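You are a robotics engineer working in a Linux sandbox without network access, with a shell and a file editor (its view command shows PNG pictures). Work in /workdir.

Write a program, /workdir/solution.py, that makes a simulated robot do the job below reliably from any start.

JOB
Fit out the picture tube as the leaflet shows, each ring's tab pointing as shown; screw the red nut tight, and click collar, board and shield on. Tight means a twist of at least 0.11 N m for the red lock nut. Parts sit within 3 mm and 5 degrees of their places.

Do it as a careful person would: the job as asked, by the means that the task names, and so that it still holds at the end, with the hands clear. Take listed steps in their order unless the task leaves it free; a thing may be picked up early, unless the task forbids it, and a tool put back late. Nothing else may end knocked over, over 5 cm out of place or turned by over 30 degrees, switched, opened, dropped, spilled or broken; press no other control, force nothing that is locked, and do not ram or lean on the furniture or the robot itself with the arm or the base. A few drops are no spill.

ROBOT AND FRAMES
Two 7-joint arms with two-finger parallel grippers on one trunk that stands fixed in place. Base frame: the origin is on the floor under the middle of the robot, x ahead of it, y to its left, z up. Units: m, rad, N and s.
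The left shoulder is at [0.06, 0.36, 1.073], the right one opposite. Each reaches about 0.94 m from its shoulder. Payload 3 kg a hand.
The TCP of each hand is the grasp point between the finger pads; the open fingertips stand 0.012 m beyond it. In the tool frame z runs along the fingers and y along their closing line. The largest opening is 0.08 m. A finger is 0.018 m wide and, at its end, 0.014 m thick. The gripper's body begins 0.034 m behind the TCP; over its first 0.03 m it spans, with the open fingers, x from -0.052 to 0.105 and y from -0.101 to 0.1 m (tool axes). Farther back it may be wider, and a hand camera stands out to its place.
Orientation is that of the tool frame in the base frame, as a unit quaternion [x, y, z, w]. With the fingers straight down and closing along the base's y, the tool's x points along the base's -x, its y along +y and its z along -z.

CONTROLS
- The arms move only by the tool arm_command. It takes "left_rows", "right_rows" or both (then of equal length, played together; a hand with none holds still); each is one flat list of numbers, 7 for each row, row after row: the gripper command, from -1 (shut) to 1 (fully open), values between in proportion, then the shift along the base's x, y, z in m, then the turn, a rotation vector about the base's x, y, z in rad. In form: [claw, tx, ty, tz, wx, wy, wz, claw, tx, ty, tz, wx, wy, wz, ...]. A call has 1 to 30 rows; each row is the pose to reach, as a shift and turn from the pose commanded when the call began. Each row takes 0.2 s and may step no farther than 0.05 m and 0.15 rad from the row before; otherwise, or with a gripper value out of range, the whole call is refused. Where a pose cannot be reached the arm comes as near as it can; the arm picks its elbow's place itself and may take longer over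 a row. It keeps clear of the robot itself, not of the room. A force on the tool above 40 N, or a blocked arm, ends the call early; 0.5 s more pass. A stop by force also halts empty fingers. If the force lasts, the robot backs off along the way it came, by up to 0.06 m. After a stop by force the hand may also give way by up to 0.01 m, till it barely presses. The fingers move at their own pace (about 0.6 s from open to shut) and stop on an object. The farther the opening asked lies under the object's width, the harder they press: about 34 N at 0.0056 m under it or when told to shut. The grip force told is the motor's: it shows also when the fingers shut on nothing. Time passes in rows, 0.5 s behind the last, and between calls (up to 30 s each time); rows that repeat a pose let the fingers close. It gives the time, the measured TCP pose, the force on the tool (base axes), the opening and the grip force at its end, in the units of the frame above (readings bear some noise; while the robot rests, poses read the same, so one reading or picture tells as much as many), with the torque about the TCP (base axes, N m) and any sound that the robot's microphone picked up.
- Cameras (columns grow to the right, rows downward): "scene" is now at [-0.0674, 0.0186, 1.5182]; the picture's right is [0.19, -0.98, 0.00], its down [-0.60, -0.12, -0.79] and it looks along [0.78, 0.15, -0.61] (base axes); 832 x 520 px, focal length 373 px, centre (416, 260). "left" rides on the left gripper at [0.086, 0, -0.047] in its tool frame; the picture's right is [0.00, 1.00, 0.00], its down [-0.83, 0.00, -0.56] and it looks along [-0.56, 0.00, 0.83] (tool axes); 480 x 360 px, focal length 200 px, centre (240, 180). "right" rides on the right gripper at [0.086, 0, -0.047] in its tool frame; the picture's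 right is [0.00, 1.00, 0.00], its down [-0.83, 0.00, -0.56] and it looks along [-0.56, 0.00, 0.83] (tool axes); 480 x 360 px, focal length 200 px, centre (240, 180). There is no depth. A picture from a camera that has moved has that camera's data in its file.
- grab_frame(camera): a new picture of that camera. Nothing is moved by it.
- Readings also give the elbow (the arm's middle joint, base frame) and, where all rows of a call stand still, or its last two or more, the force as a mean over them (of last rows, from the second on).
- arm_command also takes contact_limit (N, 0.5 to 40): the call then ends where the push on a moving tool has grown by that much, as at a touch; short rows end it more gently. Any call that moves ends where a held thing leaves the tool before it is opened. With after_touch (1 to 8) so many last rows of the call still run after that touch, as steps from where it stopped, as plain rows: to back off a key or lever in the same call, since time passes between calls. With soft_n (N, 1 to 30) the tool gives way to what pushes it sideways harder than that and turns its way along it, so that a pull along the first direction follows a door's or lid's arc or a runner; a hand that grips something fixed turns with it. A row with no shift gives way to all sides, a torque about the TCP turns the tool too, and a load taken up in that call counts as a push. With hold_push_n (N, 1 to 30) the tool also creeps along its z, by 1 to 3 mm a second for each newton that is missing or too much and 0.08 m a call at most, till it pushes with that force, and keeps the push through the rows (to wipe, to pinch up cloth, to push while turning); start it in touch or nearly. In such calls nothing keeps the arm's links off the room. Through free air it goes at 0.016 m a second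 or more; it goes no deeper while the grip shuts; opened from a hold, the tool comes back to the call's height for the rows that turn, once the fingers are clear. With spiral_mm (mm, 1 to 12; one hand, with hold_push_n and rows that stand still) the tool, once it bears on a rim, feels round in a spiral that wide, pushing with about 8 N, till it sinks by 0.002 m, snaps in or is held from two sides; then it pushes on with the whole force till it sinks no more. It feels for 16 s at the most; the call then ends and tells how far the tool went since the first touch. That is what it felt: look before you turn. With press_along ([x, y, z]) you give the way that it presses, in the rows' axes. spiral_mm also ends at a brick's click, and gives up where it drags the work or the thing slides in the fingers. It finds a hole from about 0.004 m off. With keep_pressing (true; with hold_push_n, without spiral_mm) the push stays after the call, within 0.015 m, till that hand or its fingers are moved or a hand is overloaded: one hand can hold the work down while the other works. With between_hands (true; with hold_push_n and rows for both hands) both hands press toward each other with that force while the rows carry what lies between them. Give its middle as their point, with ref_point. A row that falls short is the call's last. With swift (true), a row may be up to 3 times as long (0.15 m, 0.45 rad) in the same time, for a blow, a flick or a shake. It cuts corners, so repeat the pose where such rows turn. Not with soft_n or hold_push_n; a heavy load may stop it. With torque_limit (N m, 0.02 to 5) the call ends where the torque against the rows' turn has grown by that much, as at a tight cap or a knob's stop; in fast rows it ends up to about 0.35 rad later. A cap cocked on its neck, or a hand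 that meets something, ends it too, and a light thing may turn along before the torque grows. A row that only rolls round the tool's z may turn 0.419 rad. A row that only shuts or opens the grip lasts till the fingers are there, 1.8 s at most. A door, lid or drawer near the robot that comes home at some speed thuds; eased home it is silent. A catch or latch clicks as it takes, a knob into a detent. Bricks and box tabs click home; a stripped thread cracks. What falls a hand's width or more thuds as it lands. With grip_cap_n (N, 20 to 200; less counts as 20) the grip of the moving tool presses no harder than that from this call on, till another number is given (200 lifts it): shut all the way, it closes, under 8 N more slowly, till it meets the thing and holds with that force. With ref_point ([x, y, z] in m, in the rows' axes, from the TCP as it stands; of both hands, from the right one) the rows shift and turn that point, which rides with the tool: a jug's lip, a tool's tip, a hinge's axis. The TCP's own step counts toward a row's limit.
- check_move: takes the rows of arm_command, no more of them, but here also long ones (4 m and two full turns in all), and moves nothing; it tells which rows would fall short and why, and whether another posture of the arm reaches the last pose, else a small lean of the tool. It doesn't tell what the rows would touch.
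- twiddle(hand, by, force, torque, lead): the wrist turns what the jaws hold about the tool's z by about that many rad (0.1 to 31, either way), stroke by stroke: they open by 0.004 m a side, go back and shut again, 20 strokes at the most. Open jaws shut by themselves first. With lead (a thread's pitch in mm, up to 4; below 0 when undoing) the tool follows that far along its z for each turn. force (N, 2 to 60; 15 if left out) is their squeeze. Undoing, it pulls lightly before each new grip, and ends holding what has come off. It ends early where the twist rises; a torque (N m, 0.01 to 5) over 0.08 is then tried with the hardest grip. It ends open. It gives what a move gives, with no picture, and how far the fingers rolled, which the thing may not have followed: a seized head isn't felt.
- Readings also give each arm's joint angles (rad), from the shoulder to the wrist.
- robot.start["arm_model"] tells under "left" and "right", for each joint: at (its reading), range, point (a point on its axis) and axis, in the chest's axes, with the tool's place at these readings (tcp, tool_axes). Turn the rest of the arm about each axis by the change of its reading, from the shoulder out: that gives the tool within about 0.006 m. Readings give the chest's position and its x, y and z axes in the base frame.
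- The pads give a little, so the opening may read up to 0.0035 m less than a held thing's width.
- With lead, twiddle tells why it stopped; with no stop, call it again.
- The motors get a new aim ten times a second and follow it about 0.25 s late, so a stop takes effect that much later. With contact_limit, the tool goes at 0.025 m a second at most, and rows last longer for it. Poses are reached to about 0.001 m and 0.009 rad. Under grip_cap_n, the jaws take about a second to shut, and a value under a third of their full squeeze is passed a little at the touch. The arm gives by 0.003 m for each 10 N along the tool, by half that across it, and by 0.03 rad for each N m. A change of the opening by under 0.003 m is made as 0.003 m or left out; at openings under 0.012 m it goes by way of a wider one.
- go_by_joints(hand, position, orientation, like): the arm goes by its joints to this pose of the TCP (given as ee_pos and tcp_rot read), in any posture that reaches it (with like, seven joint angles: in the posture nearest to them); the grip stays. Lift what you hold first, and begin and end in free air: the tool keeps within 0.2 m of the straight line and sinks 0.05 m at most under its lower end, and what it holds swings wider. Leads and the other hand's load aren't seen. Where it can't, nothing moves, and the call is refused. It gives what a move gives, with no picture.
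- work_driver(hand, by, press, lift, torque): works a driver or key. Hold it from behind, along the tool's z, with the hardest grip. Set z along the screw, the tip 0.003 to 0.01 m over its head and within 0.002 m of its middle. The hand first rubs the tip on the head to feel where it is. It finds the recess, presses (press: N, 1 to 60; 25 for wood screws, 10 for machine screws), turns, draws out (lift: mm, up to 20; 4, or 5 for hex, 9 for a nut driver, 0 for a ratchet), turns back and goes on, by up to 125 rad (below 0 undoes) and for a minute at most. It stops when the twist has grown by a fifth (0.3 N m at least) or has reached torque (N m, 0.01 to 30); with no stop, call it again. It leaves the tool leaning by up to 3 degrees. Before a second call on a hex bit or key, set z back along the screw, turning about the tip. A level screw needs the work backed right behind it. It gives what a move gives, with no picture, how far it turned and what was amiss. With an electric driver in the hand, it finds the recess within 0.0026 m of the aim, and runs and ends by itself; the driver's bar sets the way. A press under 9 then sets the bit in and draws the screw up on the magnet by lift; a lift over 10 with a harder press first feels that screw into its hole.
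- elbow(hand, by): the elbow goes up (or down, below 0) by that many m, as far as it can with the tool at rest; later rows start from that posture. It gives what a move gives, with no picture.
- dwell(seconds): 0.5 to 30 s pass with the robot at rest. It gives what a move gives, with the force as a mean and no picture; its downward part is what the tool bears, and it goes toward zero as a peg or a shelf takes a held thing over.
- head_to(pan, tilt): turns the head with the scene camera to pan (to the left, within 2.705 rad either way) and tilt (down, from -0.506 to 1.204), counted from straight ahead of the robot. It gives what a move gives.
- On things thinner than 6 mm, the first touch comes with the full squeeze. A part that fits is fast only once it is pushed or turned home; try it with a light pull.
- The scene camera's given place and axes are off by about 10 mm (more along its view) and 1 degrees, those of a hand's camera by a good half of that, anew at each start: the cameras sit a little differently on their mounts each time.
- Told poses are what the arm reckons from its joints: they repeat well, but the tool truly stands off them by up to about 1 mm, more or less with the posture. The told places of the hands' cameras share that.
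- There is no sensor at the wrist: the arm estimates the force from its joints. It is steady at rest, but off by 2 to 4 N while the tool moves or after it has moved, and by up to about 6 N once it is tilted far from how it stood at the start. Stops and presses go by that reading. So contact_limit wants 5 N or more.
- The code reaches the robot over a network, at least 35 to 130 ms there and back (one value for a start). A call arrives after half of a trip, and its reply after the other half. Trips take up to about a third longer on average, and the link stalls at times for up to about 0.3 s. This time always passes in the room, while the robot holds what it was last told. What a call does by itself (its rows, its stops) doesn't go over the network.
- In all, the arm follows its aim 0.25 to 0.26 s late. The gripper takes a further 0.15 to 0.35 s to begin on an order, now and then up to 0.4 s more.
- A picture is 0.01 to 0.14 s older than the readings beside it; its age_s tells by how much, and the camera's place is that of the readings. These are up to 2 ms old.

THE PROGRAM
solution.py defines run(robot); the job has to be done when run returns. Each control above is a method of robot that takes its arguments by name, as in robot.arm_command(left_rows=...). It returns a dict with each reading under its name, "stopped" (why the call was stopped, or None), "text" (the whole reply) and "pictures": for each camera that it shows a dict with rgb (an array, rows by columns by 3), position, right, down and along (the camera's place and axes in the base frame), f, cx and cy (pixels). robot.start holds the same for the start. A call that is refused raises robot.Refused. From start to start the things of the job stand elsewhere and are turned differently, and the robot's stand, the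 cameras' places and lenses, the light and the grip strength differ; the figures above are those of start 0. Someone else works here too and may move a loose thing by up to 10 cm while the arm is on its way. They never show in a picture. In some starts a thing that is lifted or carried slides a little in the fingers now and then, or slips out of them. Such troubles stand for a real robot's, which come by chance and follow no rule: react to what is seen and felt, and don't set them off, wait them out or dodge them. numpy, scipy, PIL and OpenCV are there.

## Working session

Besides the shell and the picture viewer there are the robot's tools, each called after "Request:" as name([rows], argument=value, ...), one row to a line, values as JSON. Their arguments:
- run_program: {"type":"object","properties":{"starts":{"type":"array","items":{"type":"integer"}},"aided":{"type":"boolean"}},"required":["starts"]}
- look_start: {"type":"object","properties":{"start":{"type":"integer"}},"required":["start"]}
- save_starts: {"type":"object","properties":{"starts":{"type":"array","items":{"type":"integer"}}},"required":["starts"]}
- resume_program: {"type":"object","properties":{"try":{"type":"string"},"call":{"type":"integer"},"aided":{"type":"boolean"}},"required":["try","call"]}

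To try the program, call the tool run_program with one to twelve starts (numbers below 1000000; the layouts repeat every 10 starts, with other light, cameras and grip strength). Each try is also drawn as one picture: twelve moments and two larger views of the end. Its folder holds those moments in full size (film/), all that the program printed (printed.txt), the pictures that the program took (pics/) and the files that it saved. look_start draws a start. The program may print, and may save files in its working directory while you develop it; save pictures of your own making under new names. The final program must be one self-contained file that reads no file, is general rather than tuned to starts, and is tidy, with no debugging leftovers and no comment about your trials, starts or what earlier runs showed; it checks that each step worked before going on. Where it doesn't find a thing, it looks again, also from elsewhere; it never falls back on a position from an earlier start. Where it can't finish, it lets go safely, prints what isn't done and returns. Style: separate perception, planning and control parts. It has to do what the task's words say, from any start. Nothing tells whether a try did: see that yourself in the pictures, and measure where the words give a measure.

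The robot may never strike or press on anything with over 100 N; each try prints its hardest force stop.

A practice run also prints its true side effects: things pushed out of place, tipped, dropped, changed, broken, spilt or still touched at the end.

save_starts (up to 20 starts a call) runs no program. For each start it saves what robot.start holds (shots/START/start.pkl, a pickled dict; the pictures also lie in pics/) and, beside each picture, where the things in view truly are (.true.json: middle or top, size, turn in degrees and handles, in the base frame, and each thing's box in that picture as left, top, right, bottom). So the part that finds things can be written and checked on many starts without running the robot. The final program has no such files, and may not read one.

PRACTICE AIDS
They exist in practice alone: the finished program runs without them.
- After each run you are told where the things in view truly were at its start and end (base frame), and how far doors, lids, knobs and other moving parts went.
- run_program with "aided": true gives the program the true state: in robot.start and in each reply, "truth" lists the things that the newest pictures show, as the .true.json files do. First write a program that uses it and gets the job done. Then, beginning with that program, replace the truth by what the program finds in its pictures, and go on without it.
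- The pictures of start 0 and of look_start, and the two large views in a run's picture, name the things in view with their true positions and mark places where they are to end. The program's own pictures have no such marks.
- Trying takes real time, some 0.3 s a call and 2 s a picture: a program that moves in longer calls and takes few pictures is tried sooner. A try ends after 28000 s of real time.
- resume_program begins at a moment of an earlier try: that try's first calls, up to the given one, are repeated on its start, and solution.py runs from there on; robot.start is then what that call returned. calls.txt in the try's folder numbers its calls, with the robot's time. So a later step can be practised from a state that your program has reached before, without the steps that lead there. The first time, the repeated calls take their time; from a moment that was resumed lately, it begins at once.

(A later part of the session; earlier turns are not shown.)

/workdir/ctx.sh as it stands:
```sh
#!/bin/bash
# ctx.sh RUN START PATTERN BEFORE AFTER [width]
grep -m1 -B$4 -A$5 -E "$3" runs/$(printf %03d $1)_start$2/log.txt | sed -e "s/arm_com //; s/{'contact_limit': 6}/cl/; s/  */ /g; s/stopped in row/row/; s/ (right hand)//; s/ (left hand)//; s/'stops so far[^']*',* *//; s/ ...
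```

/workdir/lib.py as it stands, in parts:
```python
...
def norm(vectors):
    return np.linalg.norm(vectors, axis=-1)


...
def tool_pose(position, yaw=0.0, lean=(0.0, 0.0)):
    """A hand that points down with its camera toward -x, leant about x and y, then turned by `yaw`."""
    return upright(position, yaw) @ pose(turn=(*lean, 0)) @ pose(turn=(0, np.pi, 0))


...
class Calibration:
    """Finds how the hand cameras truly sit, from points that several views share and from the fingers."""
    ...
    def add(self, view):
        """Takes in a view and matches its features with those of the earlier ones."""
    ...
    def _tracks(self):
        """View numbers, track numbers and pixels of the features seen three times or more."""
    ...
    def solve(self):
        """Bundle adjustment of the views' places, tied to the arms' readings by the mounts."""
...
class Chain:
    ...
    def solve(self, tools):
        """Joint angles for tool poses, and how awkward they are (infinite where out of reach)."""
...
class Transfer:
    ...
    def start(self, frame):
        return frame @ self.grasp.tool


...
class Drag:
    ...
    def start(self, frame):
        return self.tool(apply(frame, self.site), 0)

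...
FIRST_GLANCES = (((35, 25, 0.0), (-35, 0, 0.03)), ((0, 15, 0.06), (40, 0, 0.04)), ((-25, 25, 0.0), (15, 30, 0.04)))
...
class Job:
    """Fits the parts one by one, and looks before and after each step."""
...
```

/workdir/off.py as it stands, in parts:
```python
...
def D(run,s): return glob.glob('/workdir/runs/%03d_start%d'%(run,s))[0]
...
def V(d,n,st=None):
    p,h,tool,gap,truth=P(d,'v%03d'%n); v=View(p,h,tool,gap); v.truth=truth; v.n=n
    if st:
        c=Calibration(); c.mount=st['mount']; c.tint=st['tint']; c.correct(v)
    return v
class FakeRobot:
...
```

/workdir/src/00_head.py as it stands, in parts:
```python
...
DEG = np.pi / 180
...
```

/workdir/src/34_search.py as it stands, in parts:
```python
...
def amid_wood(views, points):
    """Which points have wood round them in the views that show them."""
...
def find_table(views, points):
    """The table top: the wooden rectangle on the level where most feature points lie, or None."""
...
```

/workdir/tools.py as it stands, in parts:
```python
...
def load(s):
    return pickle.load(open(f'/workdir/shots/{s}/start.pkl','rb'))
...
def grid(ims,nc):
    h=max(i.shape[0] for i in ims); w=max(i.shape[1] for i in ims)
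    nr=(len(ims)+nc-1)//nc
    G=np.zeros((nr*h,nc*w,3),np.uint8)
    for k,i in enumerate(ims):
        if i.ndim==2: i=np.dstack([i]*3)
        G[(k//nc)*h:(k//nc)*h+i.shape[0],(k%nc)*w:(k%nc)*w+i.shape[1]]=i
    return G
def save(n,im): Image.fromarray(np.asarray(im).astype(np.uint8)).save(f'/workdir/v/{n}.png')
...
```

View /workdir/v/a.png

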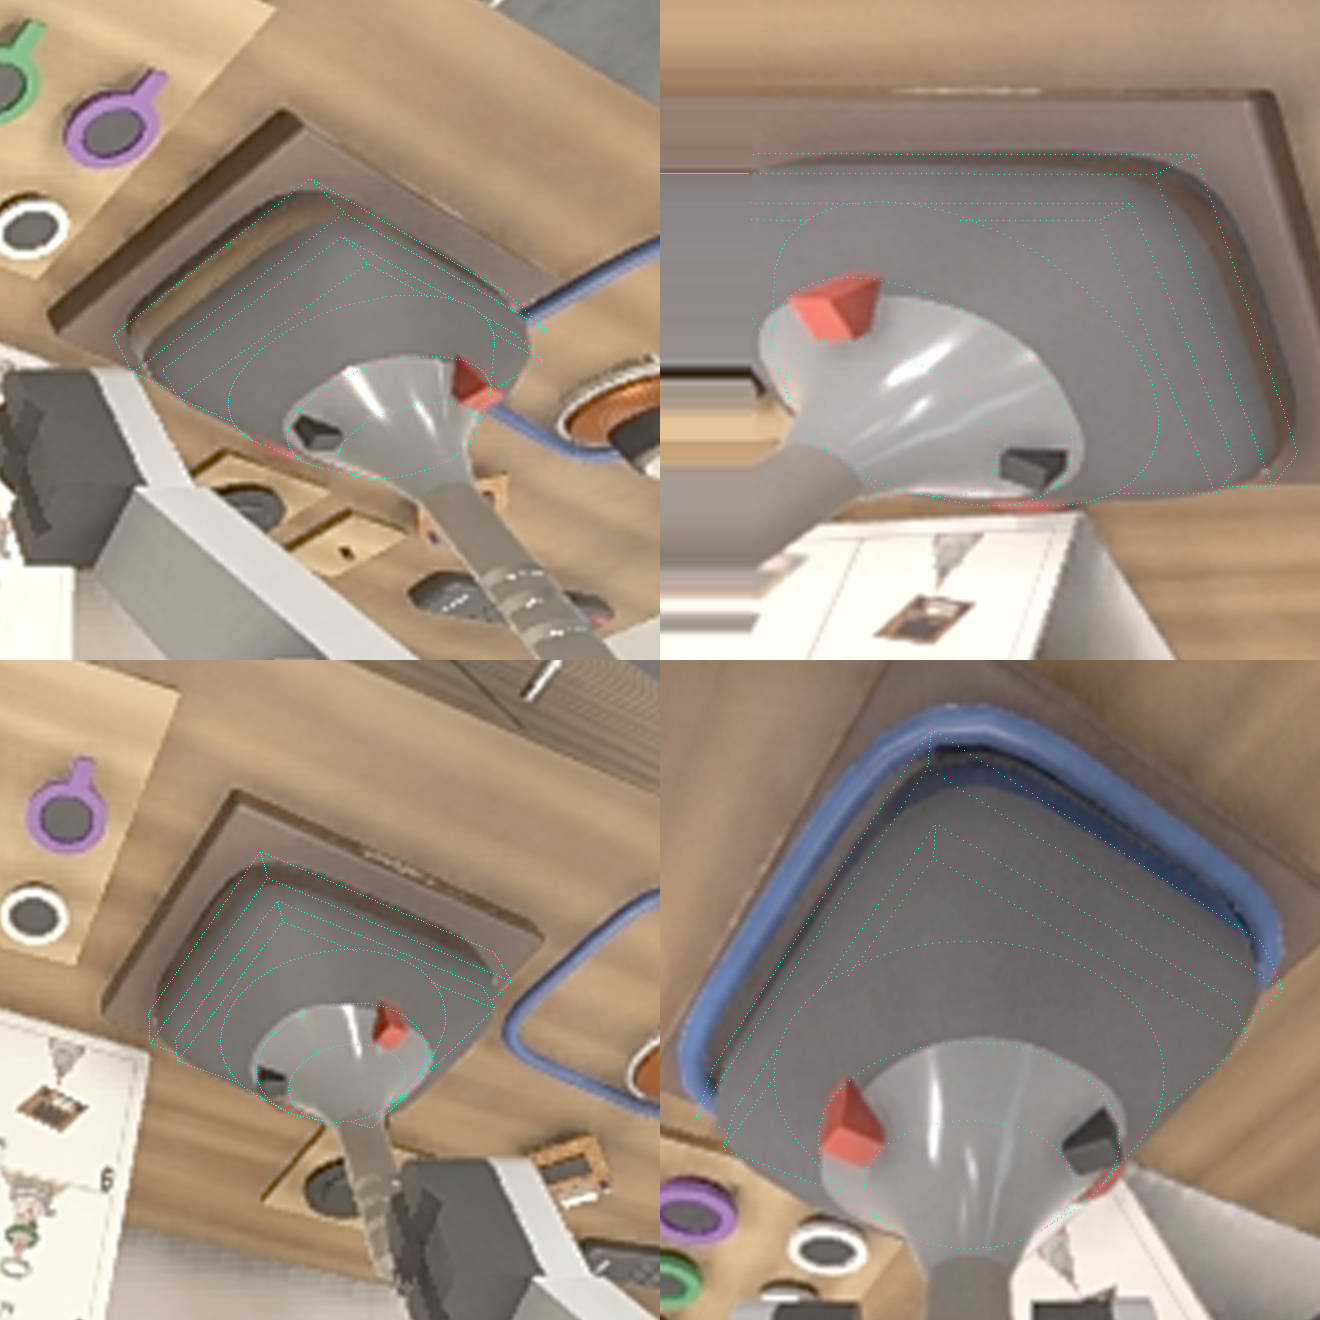

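```bash
cd /workdir && ./ctx.sh 30 53 "ATTEMPT yoke" 22 34 190 | grep -v go_by; echo; ./ctx.sh 30 50 "spacer is not" 12 22 190
```

```text
 127 c61 ATTEMPT coil
 127 c61 CENTRE coil
 138 c66 DRAG coil right shift [ 2.5 -0.6 -0. ] turn 0
 143 c69 r cl [616.3, 80.7, 903.6] F [-1.3, -0.5, 1.6] gap 0.0 J3 0.007 ['row 10: TOUCH']
 146 c70 r {'push': 8} [617.4, 80.8, 903.4] F [-6.5, -0.7, 8.0] gap 0.0 J3 0.005 []
 149 c73 fitted_pose v25 coil [704.9, 44.9, 882.0] y6 t0 off[-0.6 0.6 0.2 0. 0. 1.4] | 0.56/0.76 0.56/0.77 0.37/0.46 0.32/0.35
 149 c73 track_tube v25 [705.5, 44.2, 859.9] y-176 t0 LOST | 0.43/0.29
 151 c75 fitted_pose v26 coil [704.9, 44.8, 882.2] y6 t0 off[-0.7 0.6 0.3 0.1 -0.1 1.5] | 0.60/0.64 0.55/0.63 0.21/0.30 0.31/0.30
 151 c75 track_tube v26 [705.6, 44.0, 859.8] y-175 t0 | 0.45/0.57
 151 c75 APPROACH board
 168 c83 confirm v28 board [944.9, 396.1, 864.9] y-4 t20 LOST | 0.41/0.49 0.43/0.52
 168 c83 FIND board
 182 c90 find_things v30 tube [706, 44, 860]; yoke [941, 115, 868]; purple ring [731, -120, 877]; spacer [799, -187, 879]; green ring [732, -187, 876]; spacer [799, -254, 879]; yellow ring [
 200 c97 confirm v32 board [947.3, 401.6, 860.1] y-2 t0 | 0.44/0.51 0.44/0.51 0.44/0.52 0.44/0.50
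 200 c97 DRAG board left shift [-130. 0. 0.] turn 20
 205 c100 l cl [944.2, 408.9, 898.7] F [-2.3, 2.2, 1.3] gap 0.0 J3 -0.216 ['row 9: TOUCH']
 207 c101 l cl [944.0, 408.6, 898.8] F [-2.3, 2.2, 1.2] gap 0.0 J3 -0.218 ['row 3: TOUCH']
 213 c102 l {'push': 8} [812.3, 405.5, 895.2] F [1.4, 2.3, 9.6] gap 0.0 J3 -0.431 []
 216 c104 APPROACH board
 216 c104 FIND board
 230 c111 find_things v34 tube [706, 44, 860]; yoke [941, 115, 868]; purple ring [731, -120, 877]; spacer [799, -187, 879]; green ring [732, -187, 876]; spacer [799, -254, 879]; yellow ring 
 237 c116 confirm v36 board [817.8, 398.2, 859.1] y13 t0 | 0.47/0.78 0.47/0.75 0.49/0.78 0.49/0.79
 237 c116 ATTEMPT yoke
 237 c116 APPROACH yoke
 237 c116 FAILED the yoke is out of reach
 237 c116 RECOVER
 239 c117 ATTEMPT yoke
 239 c117 FIND yoke
 248 c123 find_things v38 tube [706, 44, 860]; yoke [943, 117, 867]; purple ring [731, -120, 877]; spacer [799, -187, 879]; green ring [732, -187, 876]; spacer [799, -254, 879]; yellow ring 
 248 c123 APPROACH yoke
 256 c128 confirm v40 yoke [944.2, 116.0, 868.1] y-55 t10 | 0.50/0.22 0.73/0.51 0.73/0.53 0.49/0.31 0.66/0.56 0.67/0.55
 256 c128 TAKE yoke left yaw 0 lean -49 cost 5.1 goal [0.787, 0.251, 0.861]
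 265 c133 l cl [933.3, 109.3, 936.2] F [0.5, 2.2, -0.7] gap 0.0428 J3 0.098 []
 270 c137 held_pose v41 yoke [944.9, 114.9, 915.8] y-55 t10 d[-0.1 -0.8 1.1 0.1 -1.1 -0.7] | 0.60/0.54 0.63/0.56
 270 c137 SET_DOWN
 274 c139 held_pose v42 yoke [788.7, 250.6, 890.4] y-56 t0 dNONE | 0.60/0.47 0.62/0.47
 277 c141 l cl [786.3, 252.6, 935.5] F [-0.1, 3.3, -3.8] gap 0.0287 J3 0.304 ['row 7: TOUCH']
 278 c142 l cl [786.1, 252.8, 935.3] F [-0.6, 2.9, -1.5] gap 0.0287 J3 0.305 ['row 3: TOUCH']
 282 c145 APPROACH yoke
 293 c152 confirm v44 yoke [789.3, 251.0, 862.4] y44 t3 | 0.59/0.51 0.58/0.63 0.55/0.65 0.59/0.55 0.57/0.66 0.57/0.67
 306 c159 confirm v46 yoke [789.9, 251.4, 862.6] y46 t4 | 0.60/0.51 0.65/0.59 0.65/0.59 0.59/0.53 0.63/0.59 0.63/0.59
 306 c159 TAKE yoke left yaw 135 lean 0 cost 1.3 goal [0.706, 0.044, 0.964]
 313 c162 l cl [786.3, 247.8, 939.9] F [1.7, 0.4, -0.6] gap 0.0408 J3 0.124 []
 317 c166 held_pose v47 yoke [790.2, 252.6, 909.8] y47 t4 d[-0.2 -0.5 -0.2 0.3 -0.2 -0.8] | 0.58/0.51 0.62/0.40
 317 c166 LINE_UP
 324 c168 held_pose v48 yoke [705.7, 44.3, 1094.6] y-174 t0 d[-0.1 -0.2 -0.1 0.1 -0.3 -1.6] | 0.65/0.55 0.62/0.56
 324 c168 track_tube v48 [705.0, 44.4, 859.9] y-176 t0 | 0.63/0.76
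 327 c171 PUT_ON
 334 c172 l cl [704.8, 44.5, 1077.8] F [0.2, 1.6, -3.6] gap 0.0282 J3 -0.089 []
 336 c173 l cl [704.6, 44.4, 1053.3] F [-2.0, 1.0, -2.5] gap 0.0282 J3 -0.086 ['row 10: TOUCH']
 338 c174 l cl [704.4, 44.1, 1044.5] F [1.1, 1.2, -1.6] gap 0.0282 J3 -0.084 ['row 5: TOUCH']
 341 c177 fitted_pose v49 yoke [705.0, 44.4, 964.0] y-166 t0 off[-0. 0. 0.1 0. -0.2 9.6] | 0.69/0.54 0.71/0.57 0.72/0.59 0.69/0.54
 341 c177 track_tube v49 [704.9, 44.4, 859.9] y-175 t0 | 0.46/0.65
 344 c179 fitted_pose v50 yoke [705.0, 44.3, 964.3] y-177 t0 off[ 0.1 -0. 0.5 -0.2 -0.2 -1.4] | 0.76/0.56 0.75/0.56 0.75/0.55 0.74/0.54
 344 c179 track_tube v50 [705.0, 44.4, 859.9] y-175 t0 | 0.46/0.61
 344 c179 ATTEMPT purple ring
 344 c179 APPROACH purple ring

 423 c242 LINE_UP
 427 c244 held_pose v65 spacer [697.3, 168.3, 1086.6] y55 t1 d[ 0.1 -0.2 -0.2 0.1 -1.2 0. ] | 0.46/0.78 0.49/0.64
 427 c244 track_tube v65 [697.1, 166.7, 859.4] y-166 t0 | 0.64/0.69
 429 c245 PUT_ON
 434 c246 l cl [694.5, 164.6, 1048.3] F [-0.8, -2.0, 1.3] gap 0.0378 J3 -0.045 ['row 17: TOUCH']
 435 c247 l cl [694.7, 164.4, 1047.6] F [0.5, -0.9, 1.8] gap 0.0378 J3 -0.044 ['row 2: TOUCH']
 438 c250 fitted_pose v66 spacer [698.4, 166.5, 1037.3] y-166 t0 off[ 1.4 0.2 21.3 0. 0.3 0. ] | 0.45/0.27 0.70/0.79 0.74/0.81 0.76/0.84
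 438 c250 track_tube v66 [697.3, 166.5, 859.4] y-166 t0 | 0.67/0.67
 445 c253 fitted_pose v67 spacer [697.8, 166.2, 1033.6] y-166 t0 off[ 0.6 0.1 17.6 -0.2 -0.1 0. ] | 0.50/0.44 0.61/0.49 0.57/0.52 0.53/0.52
 445 c253 track_tube v67 [696.7, 166.6, 859.4] y-166 t0 | 0.64/0.53
 451 c255 fitted_pose v68 spacer [697.4, 165.9, 1031.9] y-166 t0 off[ 0.8 -0.3 15.9 0.1 0. 0. ] | 0.46/0.40 0.59/0.50 0.60/0.51 0.56/0.51
 451 c255 track_tube v68 [695.8, 166.2, 859.4] y-166 t0 | 0.63/0.52
 451 c255 FAILED the spacer is not in its place
 451 c255 RECOVER
 456 c256 ATTEMPT spacer
 456 c256 APPROACH spacer
 467 c261 confirm v70 spacer [696.9, 165.7, 1033.2] y-167 t22 | 0.69/0.70 0.67/0.87 0.57/0.58 0.70/0.75
 475 c265 confirm v72 spacer [697.1, 166.2, 1034.5] y-169 t24 | 0.53/0.62 0.59/0.77 0.63/0.60 0.67/0.82
 475 c265 TAKE spacer left yaw 30 lean 18 cost 0.7 goal [0.696, 0.166, 1.016]
 484 c270 l cl [699.1, 166.6, 1045.6] F [-0.7, -0.8, 0.2] gap 0.0528 J3 0.054 []
 489 c274 held_pose v73 spacer [697.1, 167.6, 1081.6] y-169 t24 dNONE | 0.08/0.65 0.44/0.49
 489 c274 LINE_UP
 492 c276 held_pose v74 spacer [694.9, 166.3, 1086.6] y-166 t0 d[-1.1 -0.2 -0.5 0. 0.2 0. ] | 0.39/0.67 0.43/0.62
 492 c276 track_tube v74 [696.6, 166.8, 859.4] y-166 t0 | 0.63/0.66
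 495 c277 PUT_ON
 499 c278 l cl [695.4, 164.8, 1050.9] F [-0.4, -1.2, 1.1] gap 0.0374 J3 0.019 ['row 17: TOUCH']
 500 c279 l cl [694.8, 164.4, 1044.9] F [-0.4, -1.0, 0.1] gap 0.0374 J3 0.019 ['row 3: TOUCH']
 504 c282 fitted_pose v75 spacer [696.5, 166.5, 1016.8] y-166 t0 off[ 0.1 0. 0.8 -0.1 0.1 0. ] | 0.66/0.85 0.69/0.83 0.63/0.63 0.28/0.27
 504 c282 track_tube v75 [696.9, 166.9, 859.4] y-166 t0 | 0.64/0.67
 504 c282 ATTEMPT yellow ring
 504 c282 APPROACH yellow ring
 512 c287 confirm v77 yellow ring [693.2, -150.2, 875.1] y179 t0 | 0.79/0.86 0.78/0.86 0.67/0.86 0.66/0.86
 512 c287 TAKE yellow ring left yaw 345 lean 18 cost 0.9 goal [0.697, 0.167, 1.02]
 520 c292 l cl [690.1, -149.2, 885.9] F [-0.2, 0.3, 1.1] gap 0.0565 J3 0.037 []
 526 c296 held_pose v78 yellow ring [693.3, -149.4, 922.9] y-180 t1 d[-1.2 0. -1. 0.4 -0.8 -1. ] | 0.60/0.75 0.61/0.74
```

```bash
cd /workdir && ./ctx.sh 30 54 "purple ring is not" 13 9 190; echo; ./ctx.sh 30 56 "purple ring is not" 13 9 190; echo; ./ctx.sh 30 56 "slipped" 3 16 190
```

```text
 334 c178 l cl [690.0, -35.8, 888.8] F [-1.5, -0.8, 0.7] gap 0.0564 J3 -0.099 []
 338 c182 held_pose v54 purple ring [692.3, -33.5, 924.8] y-175 t0 d[ 1. 0.1 0.6 -0.1 0.3 0.4] | 0.77/0.83 0.85/0.83
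 338 c182 LINE_UP
 344 c184 held_pose v55 purple ring [670.2, 165.3, 1086.5] y-76 t0 d[ 0. -0.1 0.1 0.1 0.2 0. ] | 0.87/0.76 0.86/0.76
 344 c184 track_tube v55 [670.9, 165.8, 861.0] y15 t0 | 0.68/0.74
 345 c185 PUT_ON
 349 c186 l cl [674.8, 163.5, 1043.9] F [0.0, -2.0, 0.2] gap 0.0411 J3 -0.323 []
 352 c189 fitted_pose v56 purple ring [671.2, 166.2, 1005.2] y-80 t0 off[ 0.3 0.5 0.3 -0. -0. -4.1] | 0.81/0.80 0.83/0.81 0.85/0.79 0.78/0.77
 352 c189 track_tube v56 [671.1, 165.9, 861.0] y15 t0 | 0.60/0.73
 355 c191 fitted_pose v57 purple ring [671.2, 166.2, 1006.0] y-80 t0 off[ 0.1 0.4 1.1 -0.1 -0. -4.7] | 0.84/0.85 0.87/0.84 0.87/0.83 0.84/0.85
 355 c191 track_tube v57 [671.2, 165.7, 861.0] y15 t0 | 0.63/0.70
 360 c193 fitted_pose v58 purple ring [671.1, 166.2, 1005.8] y-80 t0 off[-0. 0.5 0.8 0.2 -0.1 -4.7] | 0.83/0.81 0.83/0.84 0.83/0.84 0.83/0.84
 360 c193 track_tube v58 [671.2, 165.9, 861.0] y15 t0 | 0.60/0.68
 360 c193 FAILED the purple ring is not in its place
 360 c193 RECOVER
 363 c194 ATTEMPT purple ring
 363 c194 TURN_TAB purple ring
 372 c198 l cl [679.7, 133.6, 1015.5] F [-0.3, -1.8, -1.3] gap 0.0401 J3 -0.185 []
 376 c202 fitted_pose v59 purple ring [671.4, 165.7, 1005.1] y-76 t0 off[ 0.2 -0.1 0.2 0. -0. -0.2] | 0.87/0.84 0.90/0.85 0.92/0.85 0.82/0.68
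 376 c202 track_tube v59 [671.3, 165.9, 860.9] y15 t0 | 0.70/0.64
 376 c202 ATTEMPT spacer
 376 c202 APPROACH spacer
 390 c210 confirm v61 spacer [772.9, -158.8, 875.8] y-1 t0 | 0.75/0.94 0.83/0.94 0.77/0.97 0.78/0.96

 252 c139 l cl [657.4, -35.4, 887.5] F [-1.9, -0.4, 0.6] gap 0.0564 J3 0.209 []
 257 c143 held_pose v43 purple ring [655.5, -36.9, 923.3] y-178 t0 d[ 0.2 0. 0.1 0.3 -0.4 -0.2] | 0.87/0.82 0.86/0.82
 257 c143 LINE_UP
 262 c145 held_pose v44 purple ring [650.9, 149.3, 1085.7] y96 t0 d[-0.1 0. 0.1 -0.1 0.3 0.1] | 0.87/0.78 0.89/0.77
 262 c145 track_tube v44 [651.0, 150.0, 859.9] y-174 t0 | 0.71/0.71
 266 c148 PUT_ON
 270 c149 l cl [652.9, 146.6, 1043.2] F [-0.8, 0.1, 0.9] gap 0.0415 J3 0.298 []
 272 c152 fitted_pose v45 purple ring [650.8, 149.8, 1003.7] y99 t0 off[-0.1 0. -0.2 -0.1 -0.1 3. ] | 0.80/0.84 0.81/0.87 0.78/0.86 0.77/0.71
 272 c152 track_tube v45 [651.0, 150.0, 859.9] y-174 t0 | 0.64/0.72
 275 c154 fitted_pose v46 purple ring [650.8, 149.8, 1004.5] y99 t0 off[-0.1 -0. 0.5 0. -0.1 3.5] | 0.80/0.82 0.84/0.82 0.82/0.84 0.79/0.82
 275 c154 track_tube v46 [650.9, 149.8, 859.9] y-174 t0 | 0.62/0.71
 280 c156 fitted_pose v47 purple ring [650.8, 149.9, 1004.9] y99 t0 off[-0. 0.3 0.9 -0.5 0. 3.7] | 0.82/0.83 0.83/0.84 0.82/0.84 0.81/0.83
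 280 c156 track_tube v47 [651.0, 149.9, 859.9] y-175 t0 | 0.61/0.67
 280 c156 FAILED the purple ring is not in its place
 280 c156 RECOVER
 283 c157 ATTEMPT purple ring
 283 c157 TURN_TAB purple ring
 294 c163 l cl [647.2, 185.1, 1014.4] F [0.3, -0.9, 0.9] gap 0.0396 J3 0.243 []
 299 c167 fitted_pose v48 purple ring [650.8, 149.7, 1004.3] y96 t0 off[-0. -0.1 0.4 0. 0.1 0.8] | 0.93/0.85 0.90/0.85 0.89/0.85 0.00/0.38
 299 c167 track_tube v48 [650.8, 149.4, 859.9] y-174 t0 | 0.60/0.62
 299 c167 ATTEMPT spacer
 299 c167 APPROACH spacer
 311 c173 confirm v50 spacer [725.7, -101.8, 876.9] y-3 t0 | 0.78/0.91 0.76/0.90 0.75/0.84 0.74/0.88

 526 c297 held_pose v77 nut [730.1, -235.7, 922.8] y3 t0 d[-0.7 -0. -0. 0.3 0.1 -0.1] | 0.75/0.94 0.73/0.94
 526 c297 LINE_UP
 529 c298 r {} [729.9, -236.5, 1000.1] F [-0.8, -1.3, -0.3] gap 0.0 J3 0.201 ['row 3: the held thing left the tool']
 529 c298 FAILED the nut slipped out of the fingers
 529 c298 RECOVER
 531 c299 ATTEMPT nut
 531 c299 FIND nut
 538 c303 find_things v79 tube [651, 150, 860]; nut [730, -234, 876]; collar [663, -238, 876]; board [761, 494, 860]; shield [570, -141, 864]; ring board [673, -137, 859]; yoke rest [861, 33
 538 c303 APPROACH nut
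 544 c307 confirm v81 nut [730.2, -234.4, 875.9] y-2 t0 | 0.77/0.91 0.75/0.91 0.76/0.91 0.76/0.93
 544 c307 TAKE nut right yaw 60 lean -10 cost 0.4 goal [0.651, 0.15, 1.029]
 550 c310 r cl [729.8, -235.3, 887.7] F [4.0, -2.8, 1.3] gap 0.0535 J3 0.225 []
 555 c314 held_pose v82 nut [730.2, -234.8, 922.5] y-2 t0 d[-0.3 0. -0.2 0. -0.6 -0. ] | 0.79/0.94 0.79/0.94
 555 c314 LINE_UP
 560 c316 held_pose v83 nut [650.3, 149.8, 1085.7] y-14 t0 d[ 0.1 0. -0.1 -0.1 0.1 0. ] | 0.89/0.92 0.89/0.92
 560 c316 track_tube v83 [651.5, 149.7, 859.9] y-175 t0 | 0.67/0.65
 565 c319 PUT_ON
 570 c320 r cl [650.2, 148.8, 1045.5] F [0.8, -1.0, 1.5] gap 0.0386 J3 0.3 ['row 18: TOUCH']
 573 c322 TIGHTEN nut
 584 c327 track_tube v84 [650.9, 149.6, 859.9] y-174 t0 | 0.67/0.69
```

```bash
cd /workdir && grep -E "track_tube|TAKE|TOUCH" runs/030_start50/log.txt | sed -e "s/arm_com //; s/{'contact_limit': 6}/cl/; s/  */ /g" | grep -E "track|TAKE" | cut -c1-100 | head -60; sed -n 1,265p src/30_camera.py | sed -n 75,265p
```

```text
 70 c34 track_tube v17 [695.9, 165.4, 859.4] y-165 t0 | 0.61/0.71
 76 c38 TAKE yoke left yaw 60 lean 0 cost 0.1 goal [0.695, 0.44, 0.86]
 101 c58 TAKE coil left yaw 95 lean 0 cost 0.6 goal [0.696, 0.165, 0.881]
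 119 c69 track_tube v25 [695.7, 166.4, 859.4] y-165 t0 | 0.63/0.71
 140 c78 track_tube v26 [695.7, 166.4, 859.4] y-165 t0 LOST | 0.45/0.23
 142 c80 track_tube v27 [694.7, 165.7, 859.4] y-166 t0 | 0.45/0.45
 147 c82 track_tube v28 [694.9, 165.3, 859.4] y-165 t0 | 0.43/0.50
 169 c93 track_tube v29 [694.8, 165.1, 859.4] y-166 t0 | 0.51/0.35
 173 c95 track_tube v30 [694.9, 165.2, 859.4] y-166 t0 | 0.54/0.51
 222 c117 TAKE board left yaw 180 lean 35 cost 4.5 goal [0.615, 0.34, 0.86]
 259 c142 TAKE yoke left yaw 165 lean 0 cost 1.0 goal [0.695, 0.165, 0.963]
 273 c151 track_tube v44 [695.3, 164.9, 859.4] y-166 t0 | 0.62/0.84
 290 c161 track_tube v45 [695.3, 164.9, 859.4] y-166 t0 | 0.47/0.69
 298 c166 TAKE purple ring left yaw 225 lean 18 cost 0.8 goal [0.695, 0.165, 1.003]
 312 c175 track_tube v49 [695.0, 165.7, 859.4] y-166 t0 | 0.67/0.65
 322 c182 track_tube v50 [695.0, 165.9, 859.4] y-165 t0 | 0.59/0.72
 325 c184 track_tube v51 [694.9, 165.9, 859.4] y-166 t0 | 0.62/0.70
 336 c190 TAKE spacer left yaw 210 lean 18 cost 0.7 goal [0.695, 0.166, 1.008]
 349 c199 track_tube v55 [696.2, 166.7, 859.4] y-166 t0 | 0.66/0.63
 368 c207 track_tube v56 [696.6, 167.1, 859.4] y-166 t0 | 0.58/0.62
 374 c211 TAKE green ring left yaw 45 lean 18 cost 0.7 goal [0.697, 0.167, 1.012]
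 388 c220 track_tube v60 [696.6, 167.0, 859.4] y-166 t0 | 0.61/0.67
 404 c230 track_tube v61 [696.6, 167.2, 859.4] y-166 t0 | 0.64/0.72
 412 c235 TAKE spacer left yaw 150 lean 25 cost 1.3 goal [0.696, 0.167, 1.016]
 427 c244 track_tube v65 [697.1, 166.7, 859.4] y-166 t0 | 0.64/0.69
 438 c250 track_tube v66 [697.3, 166.5, 859.4] y-166 t0 | 0.67/0.67
 445 c253 track_tube v67 [696.7, 166.6, 859.4] y-166 t0 | 0.64/0.53
 451 c255 track_tube v68 [695.8, 166.2, 859.4] y-166 t0 | 0.63/0.52
 475 c265 TAKE spacer left yaw 30 lean 18 cost 0.7 goal [0.696, 0.166, 1.016]
 492 c276 track_tube v74 [696.6, 166.8, 859.4] y-166 t0 | 0.63/0.66
 504 c282 track_tube v75 [696.9, 166.9, 859.4] y-166 t0 | 0.64/0.67
 512 c287 TAKE yellow ring left yaw 345 lean 18 cost 0.9 goal [0.697, 0.167, 1.02]
 531 c298 track_tube v79 [696.1, 167.4, 859.4] y-166 t0 | 0.67/0.69
 540 c303 track_tube v80 [695.8, 167.3, 859.4] y-166 t0 | 0.66/0.70
 543 c305 track_tube v81 [695.4, 166.8, 859.4] y-166 t0 | 0.65/0.67
 555 c310 TAKE spacer left yaw 180 lean 18 cost 0.9 goal [0.695, 0.166, 1.024]
 570 c319 track_tube v85 [697.0, 166.4, 859.4] y-166 t0 | 0.59/0.63
 583 c327 track_tube v86 [697.3, 166.4, 859.4] y-166 t0 | 0.57/0.63
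 604 c334 TAKE nut right yaw 0 lean 0 cost 1.3 goal [0.595, 0.02, 0.86]
 642 c357 TAKE nut left yaw 0 lean 0 cost 0.7 goal [0.697, 0.166, 1.029]
 660 c367 track_tube v94 [695.7, 165.3, 859.4] y-166 t0 | 0.62/0.62
 675 c375 track_tube v95 [695.5, 166.1, 859.4] y-166 t0 | 0.66/0.69
 779 c383 track_tube v96 [695.5, 166.3, 859.4] y-166 t0 | 0.66/0.59
 786 c387 TAKE collar left yaw 315 lean -18 cost 1.8 goal [0.695, 0.166, 1.039]
 804 c398 track_tube v100 [694.9, 165.2, 859.4] y-166 t0 | 0.72/0.68
 828 c411 TAKE board left yaw 180 lean 0 cost 0.2 goal [0.695, 0.165, 1.064]
 847 c420 track_tube v104 [695.3, 164.6, 859.4] y-166 t0 | 0.62/0.65
 875 c436 TAKE shield right yaw 180 lean 0 cost 2.2 goal [0.645, -0.05, 0.868]
 914 c458 TAKE shield left yaw 0 lean 0 cost 1.3 goal [0.701, 0.166, 1.079]
 929 c467 track_tube v112 [696.0, 166.1, 859.4] y-166 t0 | 0.51/0.51

    def balance(self, tint):
        """Evens out the colour cast, and the brightness by that of the wood in view."""
        hsv = cv2.cvtColor(np.float32(self.rgb / (255 * tint)), cv2.COLOR_RGB2HSV)
        hsv[..., 0] = (hsv[..., 0] + 40) % 360 - 40
        wood = hsv[colour_match(hsv, "wood") > 0.5, 2]
        if len(wood) > 3000:
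            hsv[..., 2] *= np.clip(0.62 / np.quantile(wood, 0.6), 0.7, 1.6)
        self.hsv, self.maps = hsv, {}
        self.open = self.open_mask()
        pixels = np.dstack(np.meshgrid(*map(np.arange, self.rgb.shape[1::-1]))).astype(float)
        self.steepness = np.float32(np.maximum(-self.rays(pixels)[..., 2], 0) * self.open)
        self.steepness[0], self.steepness[:, 0], self.steepness[:, -1] = 0, 0, 0
        self.smooth = cv2.GaussianBlur(np.float32(self.rgb) / 255, (0, 0), 0.6)

    def colour(self, name):
        if name not in self.maps:
            self.maps[name] = self.dark_spots() if name == "hole" else colour_match(self.hsv, name)
        return self.maps[name]

    def dark_spots(self):
        grey = self.smooth.mean(2)
        around = cv2.morphologyEx(grey, cv2.MORPH_CLOSE, cv2.getStructuringElement(cv2.MORPH_ELLIPSE, (11, 11)))
        return np.clip(4 * (around - grey) / (around + 0.05) - 0.4, 0, 1)

    @property
    def eye(self):
        return self.camera[:3, 3]

    def project(self, points):
        """Pixels and depths of `points`."""
        local = (points - self.eye) @ self.camera[:3, :3]
        depth = np.maximum(local[..., 2], 1e-4)
        return self.centre + self.focal * local[..., :2] / depth[..., None], depth

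    def rays(self, pixels):
        local = np.concatenate([(pixels - self.centre) / self.focal, np.ones_like(pixels[..., :1])], -1)
        return unit(local @ self.camera[:3, :3].T)

    def open_mask(self):
        """1 where the camera's own hand does not hide the room."""
        mask = np.ones(self.rgb.shape[:2], np.uint8)
        mask[338:] = 0
        for side in (-1, 1):
            corners = [(x, side * (self.gap / 2 + y), z) for x in (-0.014, 0.014)
                       for y, z in ((-0.004, 0.016), (0.018, 0.016), (-0.004, -0.04), (0.034, -0.04))]
            pixels, _ = self.project(apply(self.tool, np.array(corners)))
            cv2.fillConvexPoly(mask, cv2.convexHull(np.int32(pixels.clip(-3000, 3000))), 0)
        return mask


def pad_corners(views, mount):
    """The outer tip corners of a hand's black finger pads, as a camera on about that mount shows them.

    Returns their places in the camera's told frame and the slopes of the rays to them.
    """
    view, grey = views[0], np.median([view.smooth.sum(2) for view in views], 0)
    to_told = inverse(view.told) @ view.tool

    def slopes(points):
        local = apply(inverse(mount) @ to_told, points)
        return local[..., :2] / local[..., 2:]

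    def edge(corner, outward, beside):
        steps = np.arange(-35, 36) * 0.1 * MM
        strip = corner + np.multiply.outer(steps, outward)[:, None] + np.outer(np.linspace(2, 6, 9) * MM, beside)
        rise = np.gradient(sample(grey, view.centre + view.focal * slopes(strip)).mean(1))
        weights = np.maximum(rise - 0.4 * rise.max(), 0) + 1e-9
        return np.average(steps, weights=weights) * outward
    corners, seen = [], []
    for outward in np.array([(0, -1, 0), (0, 1, 0)]):
        corner = np.array([9.0, 0, 9.6]) * MM + (view.gap / 2 + 9.1 * MM) * outward
        corners.append(apply(to_told, corner))
        seen.append(slopes(corner + edge(corner, outward, -UP) + edge(corner, UP, -outward)))
    return np.array(corners), np.array(seen)


class Calibration:
    """Finds how the hand cameras truly sit, from points that several views share and from the fingers."""

    MOUNT_SPREAD = np.array([8 * MM] * 3 + [0.8 * DEG] * 3)
    ARM_SPREAD = np.array([0.4 * MM] * 3 + [0.06 * DEG] * 3)
    PAD_SPREAD = 0.15 * MM

    def __init__(self):
        self.mount = {hand: np.zeros(6) for hand in HANDS}
        self.views, self.features, self.links = [], [], []
        self.points = np.zeros((0, 3))
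        self.tint = {hand: np.ones(3) for hand in HANDS}

    def correct(self, view):
        view.camera = view.told @ pose(self.mount[view.hand][:3], self.mount[view.hand][3:])
        view.balance(self.tint[view.hand])

    def add(self, view):
        """Takes in a view and matches its features with those of the earlier ones."""
        self.correct(view)
        grey = cv2.cvtColor(view.rgb, cv2.COLOR_RGB2GRAY)
        sift = cv2.SIFT_create(900, contrastThreshold=0.015, enable_precise_upscale=True)
        keys, codes = sift.detectAndCompute(grey, view.open_mask())
        if len(keys) < 2:
            return
        pixels, codes = np.array([key.pt for key in keys]), unit(np.sqrt(codes))
        for index, (other, (other_pixels, other_codes)) in enumerate(zip(self.views, self.features)):
            baseline = unit(other.eye - view.eye)
            mine, theirs = view.rays(pixels), other.rays(other_pixels)
            off_plane = np.abs(unit(np.cross(mine, baseline)) @ theirs.T)
            likeness = np.where(off_plane < 0.1, codes @ other_codes.T, 0)
            best = likeness.argmax(1)
            second, first = np.sqrt(np.abs(2 - 2 * np.partition(likeness, -2, axis=1)[:, -2:].T))
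            good = (first < 0.72 * second) & (likeness.argmax(0)[best] == np.arange(len(best)))
            self.links += [((len(self.views), i), (index, best[i])) for i in np.flatnonzero(good)]
        self.views.append(view)
        self.features.append((pixels, codes))

    def _tracks(self):
        """View numbers, track numbers and pixels of the features seen three times or more."""
        first = np.cumsum([0] + [len(pixels) for pixels, _ in self.features])
        ends = np.array([[first[view] + i for view, i in link] for link in self.links]).reshape(-1, 2)
        graph = sparse.coo_matrix((np.ones(len(ends)), ends.T), (first[-1], first[-1]))
        track = sparse.csgraph.connected_components(graph, directed=False)[1]
        view = np.repeat(np.arange(len(self.views)), np.diff(first))
        _, pair, repeats = np.unique(track * len(self.views) + view, return_inverse=True, return_counts=True)
        keep = repeats[pair] == 1
        keep &= np.bincount(track, keep)[track] >= 3
        pixels = np.concatenate([pixels for pixels, _ in self.features])
        return view[keep], np.unique(track[keep], return_inverse=True)[1], pixels[keep]

    def _pad_terms(self, hand, mount):
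        """What the sight of a hand's finger pads adds to the normal equations for its camera's mount."""
        views, mount = [view for view in self.views if view.hand == hand], pose(mount[:3], mount[3:])
        corners, slopes = pad_corners(views, mount)
        local = apply(inverse(mount), corners)
        by_point = np.concatenate([np.tile(np.eye(2), (2, 1, 1)), -slopes[..., None]], 2) / self.PAD_SPREAD
        by_camera = np.concatenate([-by_point, np.cross(by_point, local[:, None])], 2).reshape(4, 6)
        return by_camera.T @ by_camera, by_camera.T @ np.einsum("nki,ni->nk", by_point, local).ravel()

    def solve(self):
        """Bundle adjustment of the views' places, tied to the arms' readings by the mounts."""
        seen_in, track, pixels = self._tracks()
        if len(track) < 60:
            return False
        count, tracks = len(self.views), track.max() + 1
        focal = np.array([view.focal for view in self.views])[seen_in, None]
        slopes = (pixels - np.array([view.centre for view in self.views])[seen_in]) / focal
        state = np.array([self.mount[view.hand] for view in self.views] + [self.mount[h] for h in HANDS])
        ties = np.eye(count + 2)
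        ties[np.arange(count), [count + HANDS.index(view.hand) for view in self.views]] = -1
        ties = np.kron(ties, np.eye(6)) / np.r_[np.tile(self.ARM_SPREAD, count), np.tile(self.MOUNT_SPREAD, 2)][:, None]
        weight = np.ones(len(track))
        for scale in np.geomspace(6, 0.4, 14):
            cameras = np.array([view.told @ pose(s[:3], s[3:]) for view, s in zip(self.views, state)])
            axes, eyes = cameras[seen_in, :3, :3], cameras[seen_in, :3, 3]
            by_point = np.concatenate([np.tile(np.eye(2), (len(track), 1, 1)), -slopes[..., None]], 2)
            planes = by_point @ axes.transpose(0, 2, 1)
            for _ in range(2):
                normal = np.einsum("n,nki,nkj->nij", weight, planes, planes)
                total, moment = np.zeros((tracks, 3, 3)), np.zeros((tracks, 3))
                np.add.at(total, track, normal)
                np.add.at(moment, track, np.einsum("nij,nj->ni", normal, eyes))
                spreads = np.linalg.inv(total + 1e-9 * np.eye(3))
                points = np.einsum("nij,nj->ni", spreads, moment)
                local = np.einsum("nji,nj->ni", axes, points[track] - eyes)
                gain = focal[:, 0] / np.maximum(local[:, 2], 0.03)
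                miss = np.einsum("nki,ni->nk", by_point, local) * gain[:, None]
                trust = (1 + (norm(miss) / scale) ** 2) ** -2 * (local[:, 2] > 0.05)
                used, weight = weight, (trust + 1e-9) * gain ** 2 / 0.3 ** 2
            by_camera = np.concatenate([-by_point, np.cross(by_point, local[:, None])], 2)
            own, pull = np.zeros((count + 2, 6, 6)), np.zeros((count + 2, 6))
            np.add.at(own, seen_in, np.einsum("n,nki,nkj->nij", used, by_camera, by_camera))
            np.add.at(pull, seen_in, np.einsum("n,nki,nk->ni", used / gain, by_camera, miss))
            for row, hand in enumerate(HANDS if scale < 1.2 and count > 10 else (), count):
                own[row], pull[row] = self._pad_terms(hand, state[row])
            shared = np.zeros((tracks, count + 2, 6, 3))
            shared[track, seen_in] = np.einsum("n,nki,nkj->nij", used, by_camera, planes)
            shared = shared.reshape(tracks, -1, 3)
            system = sparse.block_diag(own).toarray() + ties.T @ ties
            system -= np.tensordot(shared @ spreads, shared, ([0, 2], [0, 2]))
            state = state - np.linalg.solve(system, pull.ravel() + ties.T @ ties @ state.ravel()).reshape(-1, 6)
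        for view, camera in zip(self.views, cameras):
            view.camera = camera
        for hand in {view.hand for view in self.views}:
            self.tint[hand] = np.median([view.finger_tint() for view in self.views if view.hand == hand], axis=0)
        for view in self.views:
            view.balance(self.tint[view.hand])
        self.mount = dict(zip(HANDS, state[count:]))
        sound = np.bincount(track, norm(miss) < 0.8) >= 3
        self.points = points[sound & (np.trace(spreads, axis1=1, axis2=2) < (4 * MM) ** 2)]
        return len(self.points) >= 10
```

```bash
cd /workdir && export OMP_NUM_THREADS=1 && cat > t.py <<'E'
from off import *
import glob
rows=[]
for f in sorted(glob.glob('runs/0[23]*/start.pkl')+glob.glob('shots/*/start.pkl')):
    s=pickle.load(open(f,'rb'))
    if s.get('time',0)>1: continue
    rows.append(np.r_[s['left_ee_pos'],s['right_ee_pos']])
rows=np.array(rows); print(len(rows)); print(rows.min(0),rows.max(0))
print('reach',norm(rows[:,:2]-(0.06,0.36)).max(),norm(rows[:,3:5]-(0.06,-0.36)).max(), 'apart',norm(rows[:,:3]-rows[:,3:]).min())
d=D(30,55); j=Job(FakeRobot(d))
for r in (0.45,0.5,0.52,0.55,0.58):
  for z in (1.15,1.22,1.28):
    a=j.arms[0]; start=np.array([0.06+r,0.36,z])
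    T=np.array([tool_pose(start+(ahead,0,0),turn*DEG,(0,lean*DEG)) for g in FIRST_GLANCES for turn,lean,ahead in g])
    print(r,z,a.chain.solve(T)[1])
E
python3 t.py; sed -n 1,110p src/34_search.py
```

```text
62
[ 0.33 -0.09  1.13  0.35 -0.57  1.13] [ 0.66  0.29  1.24  0.63 -0.17  1.24]
reach 0.6285448034945481 0.5836981839958044 apart 0.3589749434152752
0.45 1.15 [0. 0. 0. 0. 0. 0.]
0.45 1.22 [0. 0. 0. 0. 0. 0.]
0.45 1.28 [0. 0. 0. 0. 0. 0.]
0.5 1.15 [0. 0. 0. 0. 0. 0.]
0.5 1.22 [0. 0. 0. 0. 0. 0.]
0.5 1.28 [0.  0.  0.  0.  0.  0.3]
0.52 1.15 [0. 0. 0. 0. 0. 0.]
0.52 1.22 [0. 0. 0. 0. 0. 0.]
0.52 1.28 [0.   0.   0.05 0.   0.    inf]
0.55 1.15 [0. 0. 0. 0. 0. 0.]
0.55 1.22 [0.  0.  0.  0.  0.  0.8]
0.55 1.28 [0.   0.    inf 0.   0.05  inf]
0.58 1.15 [0.   0.   0.   0.   0.   0.36]
0.58 1.22 [0.   0.   0.49 0.   0.    inf]
0.58 1.28 [0.5 0.  inf 0.  inf inf]
class Area:
    """A level rectangle: the pose of its middle and half its sizes along x and y."""

    def __init__(self, frame, half):
        self.frame, self.half = frame, np.asarray(half, float)

    @property
    def level(self):
        return self.frame[2, 3]

    def inset(self, points):
        """How far inside the rectangle's edges points lie, as seen from above."""
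        return (self.half - np.abs(apply(inverse(self.frame), points)[..., :2])).min(-1)

    def around(self, point, reach):
        return Area(placed_at(self.frame, np.r_[point[:2], self.level]), (reach, reach))


class TopView:
    """Views merged into pictures of an area from straight above, at any height over it."""

    def __init__(self, views, area, cell):
        self.views, self.cell, self.layers = views, cell, {}
        self.corner = area.frame @ pose((*-area.half, 0))
        self.size = tuple(np.ceil(2 * area.half / cell).astype(int) + 1)

    def place(self, column, row):
        return apply(self.corner, self.cell * np.stack([column, row, 0 * row], -1))

    def warp(self, view, image, height):
        """A view's image as it falls on the level at `height`."""
        grid = self.corner @ [[self.cell, 0, 0], [0, self.cell, 0], [0, 0, height], [0, 0, 1]]
        lens = np.array([[view.focal, 0, view.centre[0]], [0, view.focal, view.centre[1]], [0, 0, 1]])
        matrix = lens @ (inverse(view.camera) @ grid)[:3]
        depth = matrix[2, 0] * np.arange(self.size[0]) + matrix[2, 1] * np.arange(self.size[1])[:, None] + matrix[2, 2]
        warped = cv2.warpPerspective(image, matrix, self.size, flags=cv2.INTER_LINEAR | cv2.WARP_INVERSE_MAP)
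        return warped * (depth > 0.03)

    def layer(self, colour, height):
        """The match with a colour at that height; nearer and steeper views count for more."""
        step = round(height / (4 * MM))
        if (colour, step) not in self.layers:
            total, weights = 0, 1e-9
            for view in self.views:
                weight = view.steepness ** 6 / np.float32(view.eye[2] - self.corner[2, 3]) ** 4
                total = total + self.warp(view, view.colour(colour) * weight, step * 4 * MM)
                weights = weights + self.warp(view, weight, step * 4 * MM)
            self.layers[colour, step] = np.float32(total / weights)
        return self.layers[colour, step]

    def candidates(self, kind, lifts):
        """Yields upright poses for a part at one of the `lifts` with their scores, best first."""
        margin = int(np.ceil((1.06 * kind.radius + 5 * MM) / self.cell)) + 1
        ticks = np.arange(-margin, margin + 0.1, 0.5) * self.cell
        rays = unit(np.dstack([*np.meshgrid(ticks, ticks), np.full((len(ticks),) * 2, -20.0)]))
        samples = colour_samples(kind, np.eye(4), 20 * UP, rays, ticks[1] - ticks[0])
        yaws = spread(0, kind.period, min(15 * DEG, 2.5 * self.cell / kind.radius))
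        best, choice = np.full(self.size[::-1], -9.0, np.float32), np.zeros(self.size[::-1], int)
        options = list(itertools.product(lifts, yaws))
        for number, (lift, yaw) in enumerate(options):
            score = np.zeros_like(best)
            for colour, (points, weights) in samples.items():
                points = apply(upright(UP * lift, yaw), points)
                cells = np.round(points[:, :2] / self.cell).astype(int).clip(-margin, margin) + margin
                bands = np.round((points[:, 2] - lift) / (4 * self.cell))
                for band in np.unique(bands):
                    kernel, mine = np.zeros((2 * margin + 1,) * 2, np.float32), bands == band
                    np.add.at(kernel, (cells[mine, 1], cells[mine, 0]), weights[mine])
                    score += cv2.filter2D(self.layer(colour, points[mine, 2].mean()), -1, kernel)
            choice[score > best] = number
            best = np.maximum(best, score)
        while best.max() > 0.1:
            row, column = np.unravel_index(best.argmax(), best.shape)
            lift, yaw = options[choice[row, column]]
            yield self.corner @ upright((column * self.cell, row * self.cell, lift), yaw), best[row, column]
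            cv2.circle(best, (int(column), int(row)), int(0.8 * kind.radius / self.cell), -9.0, -1)


def amid_wood(views, points):
    """Which points have wood round them in the views that show them."""
    wood, seen = 0, 0
    for view in views:
        pixels, mask = view.project(points)[0], np.float32(view.steepness > 0.3)
        wood = wood + sample(cv2.blur(view.colour("table") * mask, (41, 41)), pixels)
        seen = seen + sample(cv2.blur(mask, (41, 41)), pixels)
    return wood > 0.2 * seen


def find_table(views, points):
    """The table top: the wooden rectangle on the level where most feature points lie, or None."""
    heights = np.sort(points[amid_wood(views, points), 2])
    if len(heights) < 8:
        return None
    counts = np.searchsorted(heights, heights + 0.025) - np.arange(len(heights))
    level = heights[counts.argmax() + counts.max() // 5]
    top = TopView(views, Area(pose((0.7, 0, level)), (0.7, 1.1)), 5 * MM)
    wood = ndimage.binary_opening(top.layer("table", 0) > 0.6, np.ones((3, 3)))
    labels, count = ndimage.label(ndimage.binary_dilation(wood, iterations=6))
    if not count:
        return None
    wood &= labels == np.bincount(labels[labels > 0]).argmax()
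    cells, rim = (top.place(*np.nonzero(mask)[::-1]) for mask in (wood, wood & ~ndimage.binary_erosion(wood)))

    def straightness(frame):
        offsets = (rim @ frame[:3, :2] + 3) / top.cell
        return sum((ndimage.gaussian_filter1d(np.bincount(np.int32(row * 4)) * 1.0, 4) ** 2).sum() for row in offsets.T)
    yaw = yaw_of(max((upright(UP * level, yaw) for yaw in np.arange(0, 90, 0.5) * DEG), key=straightness))
    boxes = []
    for frame in (upright(UP * level, yaw), upright(UP * level, yaw - np.pi / 2)):
        low, high = np.quantile(cells @ frame[:3, :2], (0.005, 0.995), axis=0)
```

```bash
cd /workdir && export OMP_NUM_THREADS=1 && cat > t.py <<'E'
from off import *
import glob
for run,s in [(30,55),(30,50),(30,51),(30,53),(30,54),(30,56),(30,57),(25,40),(25,42),(25,43),(25,44),(25,45),(25,46),(25,47),(25,48),(25,49)]:
    d=D(run,s); c=Calibration()
    for n in range(1,7): c.add(V(d,n))
    ok=c.solve(); tb=find_table(c.views,c.points) if ok else None
    print(s,[len(f[0]) for f in c.features],len(c._tracks()[1]),ok,len(c.points), amid_wood(c.views,c.points).sum() if ok else None, None if not tb else (tb.frame[:3,3].round(3),tb.half.round(2)))
d=D(30,55); save('a',grid([V(d,n).rgb for n in range(1,7)],3))
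E
python3 t.py; sed -n 110,125p src/34_search.py
```

```text
55 [765, 639, 733, 701, 631, 692] 444 True 24 5 None
50 [653, 395, 608, 692, 383, 591] 436 True 32 16 (array([0.75, 0.24, 0.86]), array([0.27, 0.55]))
51 [619, 362, 714, 678, 349, 473] 484 True 33 18 (array([0.78, 0.24, 0.86]), array([0.24, 0.55]))
53 [599, 634, 615, 728, 541, 644] 626 True 56 23 (array([0.84, 0.14, 0.86]), array([0.24, 0.55]))
54 [693, 444, 665, 714, 350, 470] 346 True 37 18 (array([0.78, 0.24, 0.86]), array([0.24, 0.55]))
56 [658, 495, 674, 715, 579, 559] 501 True 49 23 (array([0.74, 0.24, 0.86]), array([0.24, 0.55]))
57 [682, 494, 681, 650, 376, 557] 386 True 23 10 (array([ 0.66, -0.25,  0.86]), array([0.33, 0.54]))
40 [678, 563, 671, 680, 512, 674] 688 True 68 33 (array([0.79, 0.24, 0.86]), array([0.24, 0.54]))
42 [682, 376, 661, 774, 402, 445] 491 True 33 20 (array([0.79, 0.24, 0.86]), array([0.24, 0.55]))
43 [622, 614, 622, 664, 658, 602] 360 True 26 10 (array([0.78, 0.14, 0.86]), array([0.29, 0.55]))
44 [736, 445, 574, 657, 336, 408] 428 True 35 18 (array([0.79, 0.25, 0.85]), array([0.24, 0.55]))
45 [685, 394, 637, 710, 353, 435] 474 True 32 13 (array([0.79, 0.23, 0.86]), array([0.24, 0.55]))
46 [634, 549, 657, 732, 607, 700] 646 True 63 19 (array([0.74, 0.24, 0.86]), array([0.24, 0.54]))
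47 [693, 624, 690, 667, 615, 764] 339 True 30 27 (array([ 0.69, -0.28,  0.86]), array([0.29, 0.54]))
48 [677, 694, 627, 636, 642, 689] 457 True 37 17 (array([0.77, 0.24, 0.86]), array([0.26, 0.55]))
49 [393, 647, 444, 424, 682, 602] 445 True 30 16 (array([0.77, 0.24, 0.86]), array([0.25, 0.54]))
        low, high = np.quantile(cells @ frame[:3, :2], (0.005, 0.995), axis=0)
        boxes.append(Area(frame @ pose((*(low + high) / 2, 0)), (high - low) / 2))
    table = min(boxes, key=lambda box: box.half[0])
    return Area(shifted(table.frame, grain_height(views, table) * UP), table.half + 5 * MM)


def grain_height(views, area):
    """The height over an area at which the wood's grain agrees best between the views."""
    top, heights = TopView(views, area, 2.5 * MM), np.arange(-14, 8.1, 2) * MM
    grains = []
    for view in views:
        grey = np.log(view.smooth.sum(2) + 0.05)
        wood = cv2.erode(np.float32(view.colour("table") > 0.5) * view.steepness, np.ones((9, 9)))
        grains.append(np.clip(grey - cv2.GaussianBlur(grey, (0, 0), 3), -0.04, 0.04) * wood)
    agreement = []
    for height in heights:
```

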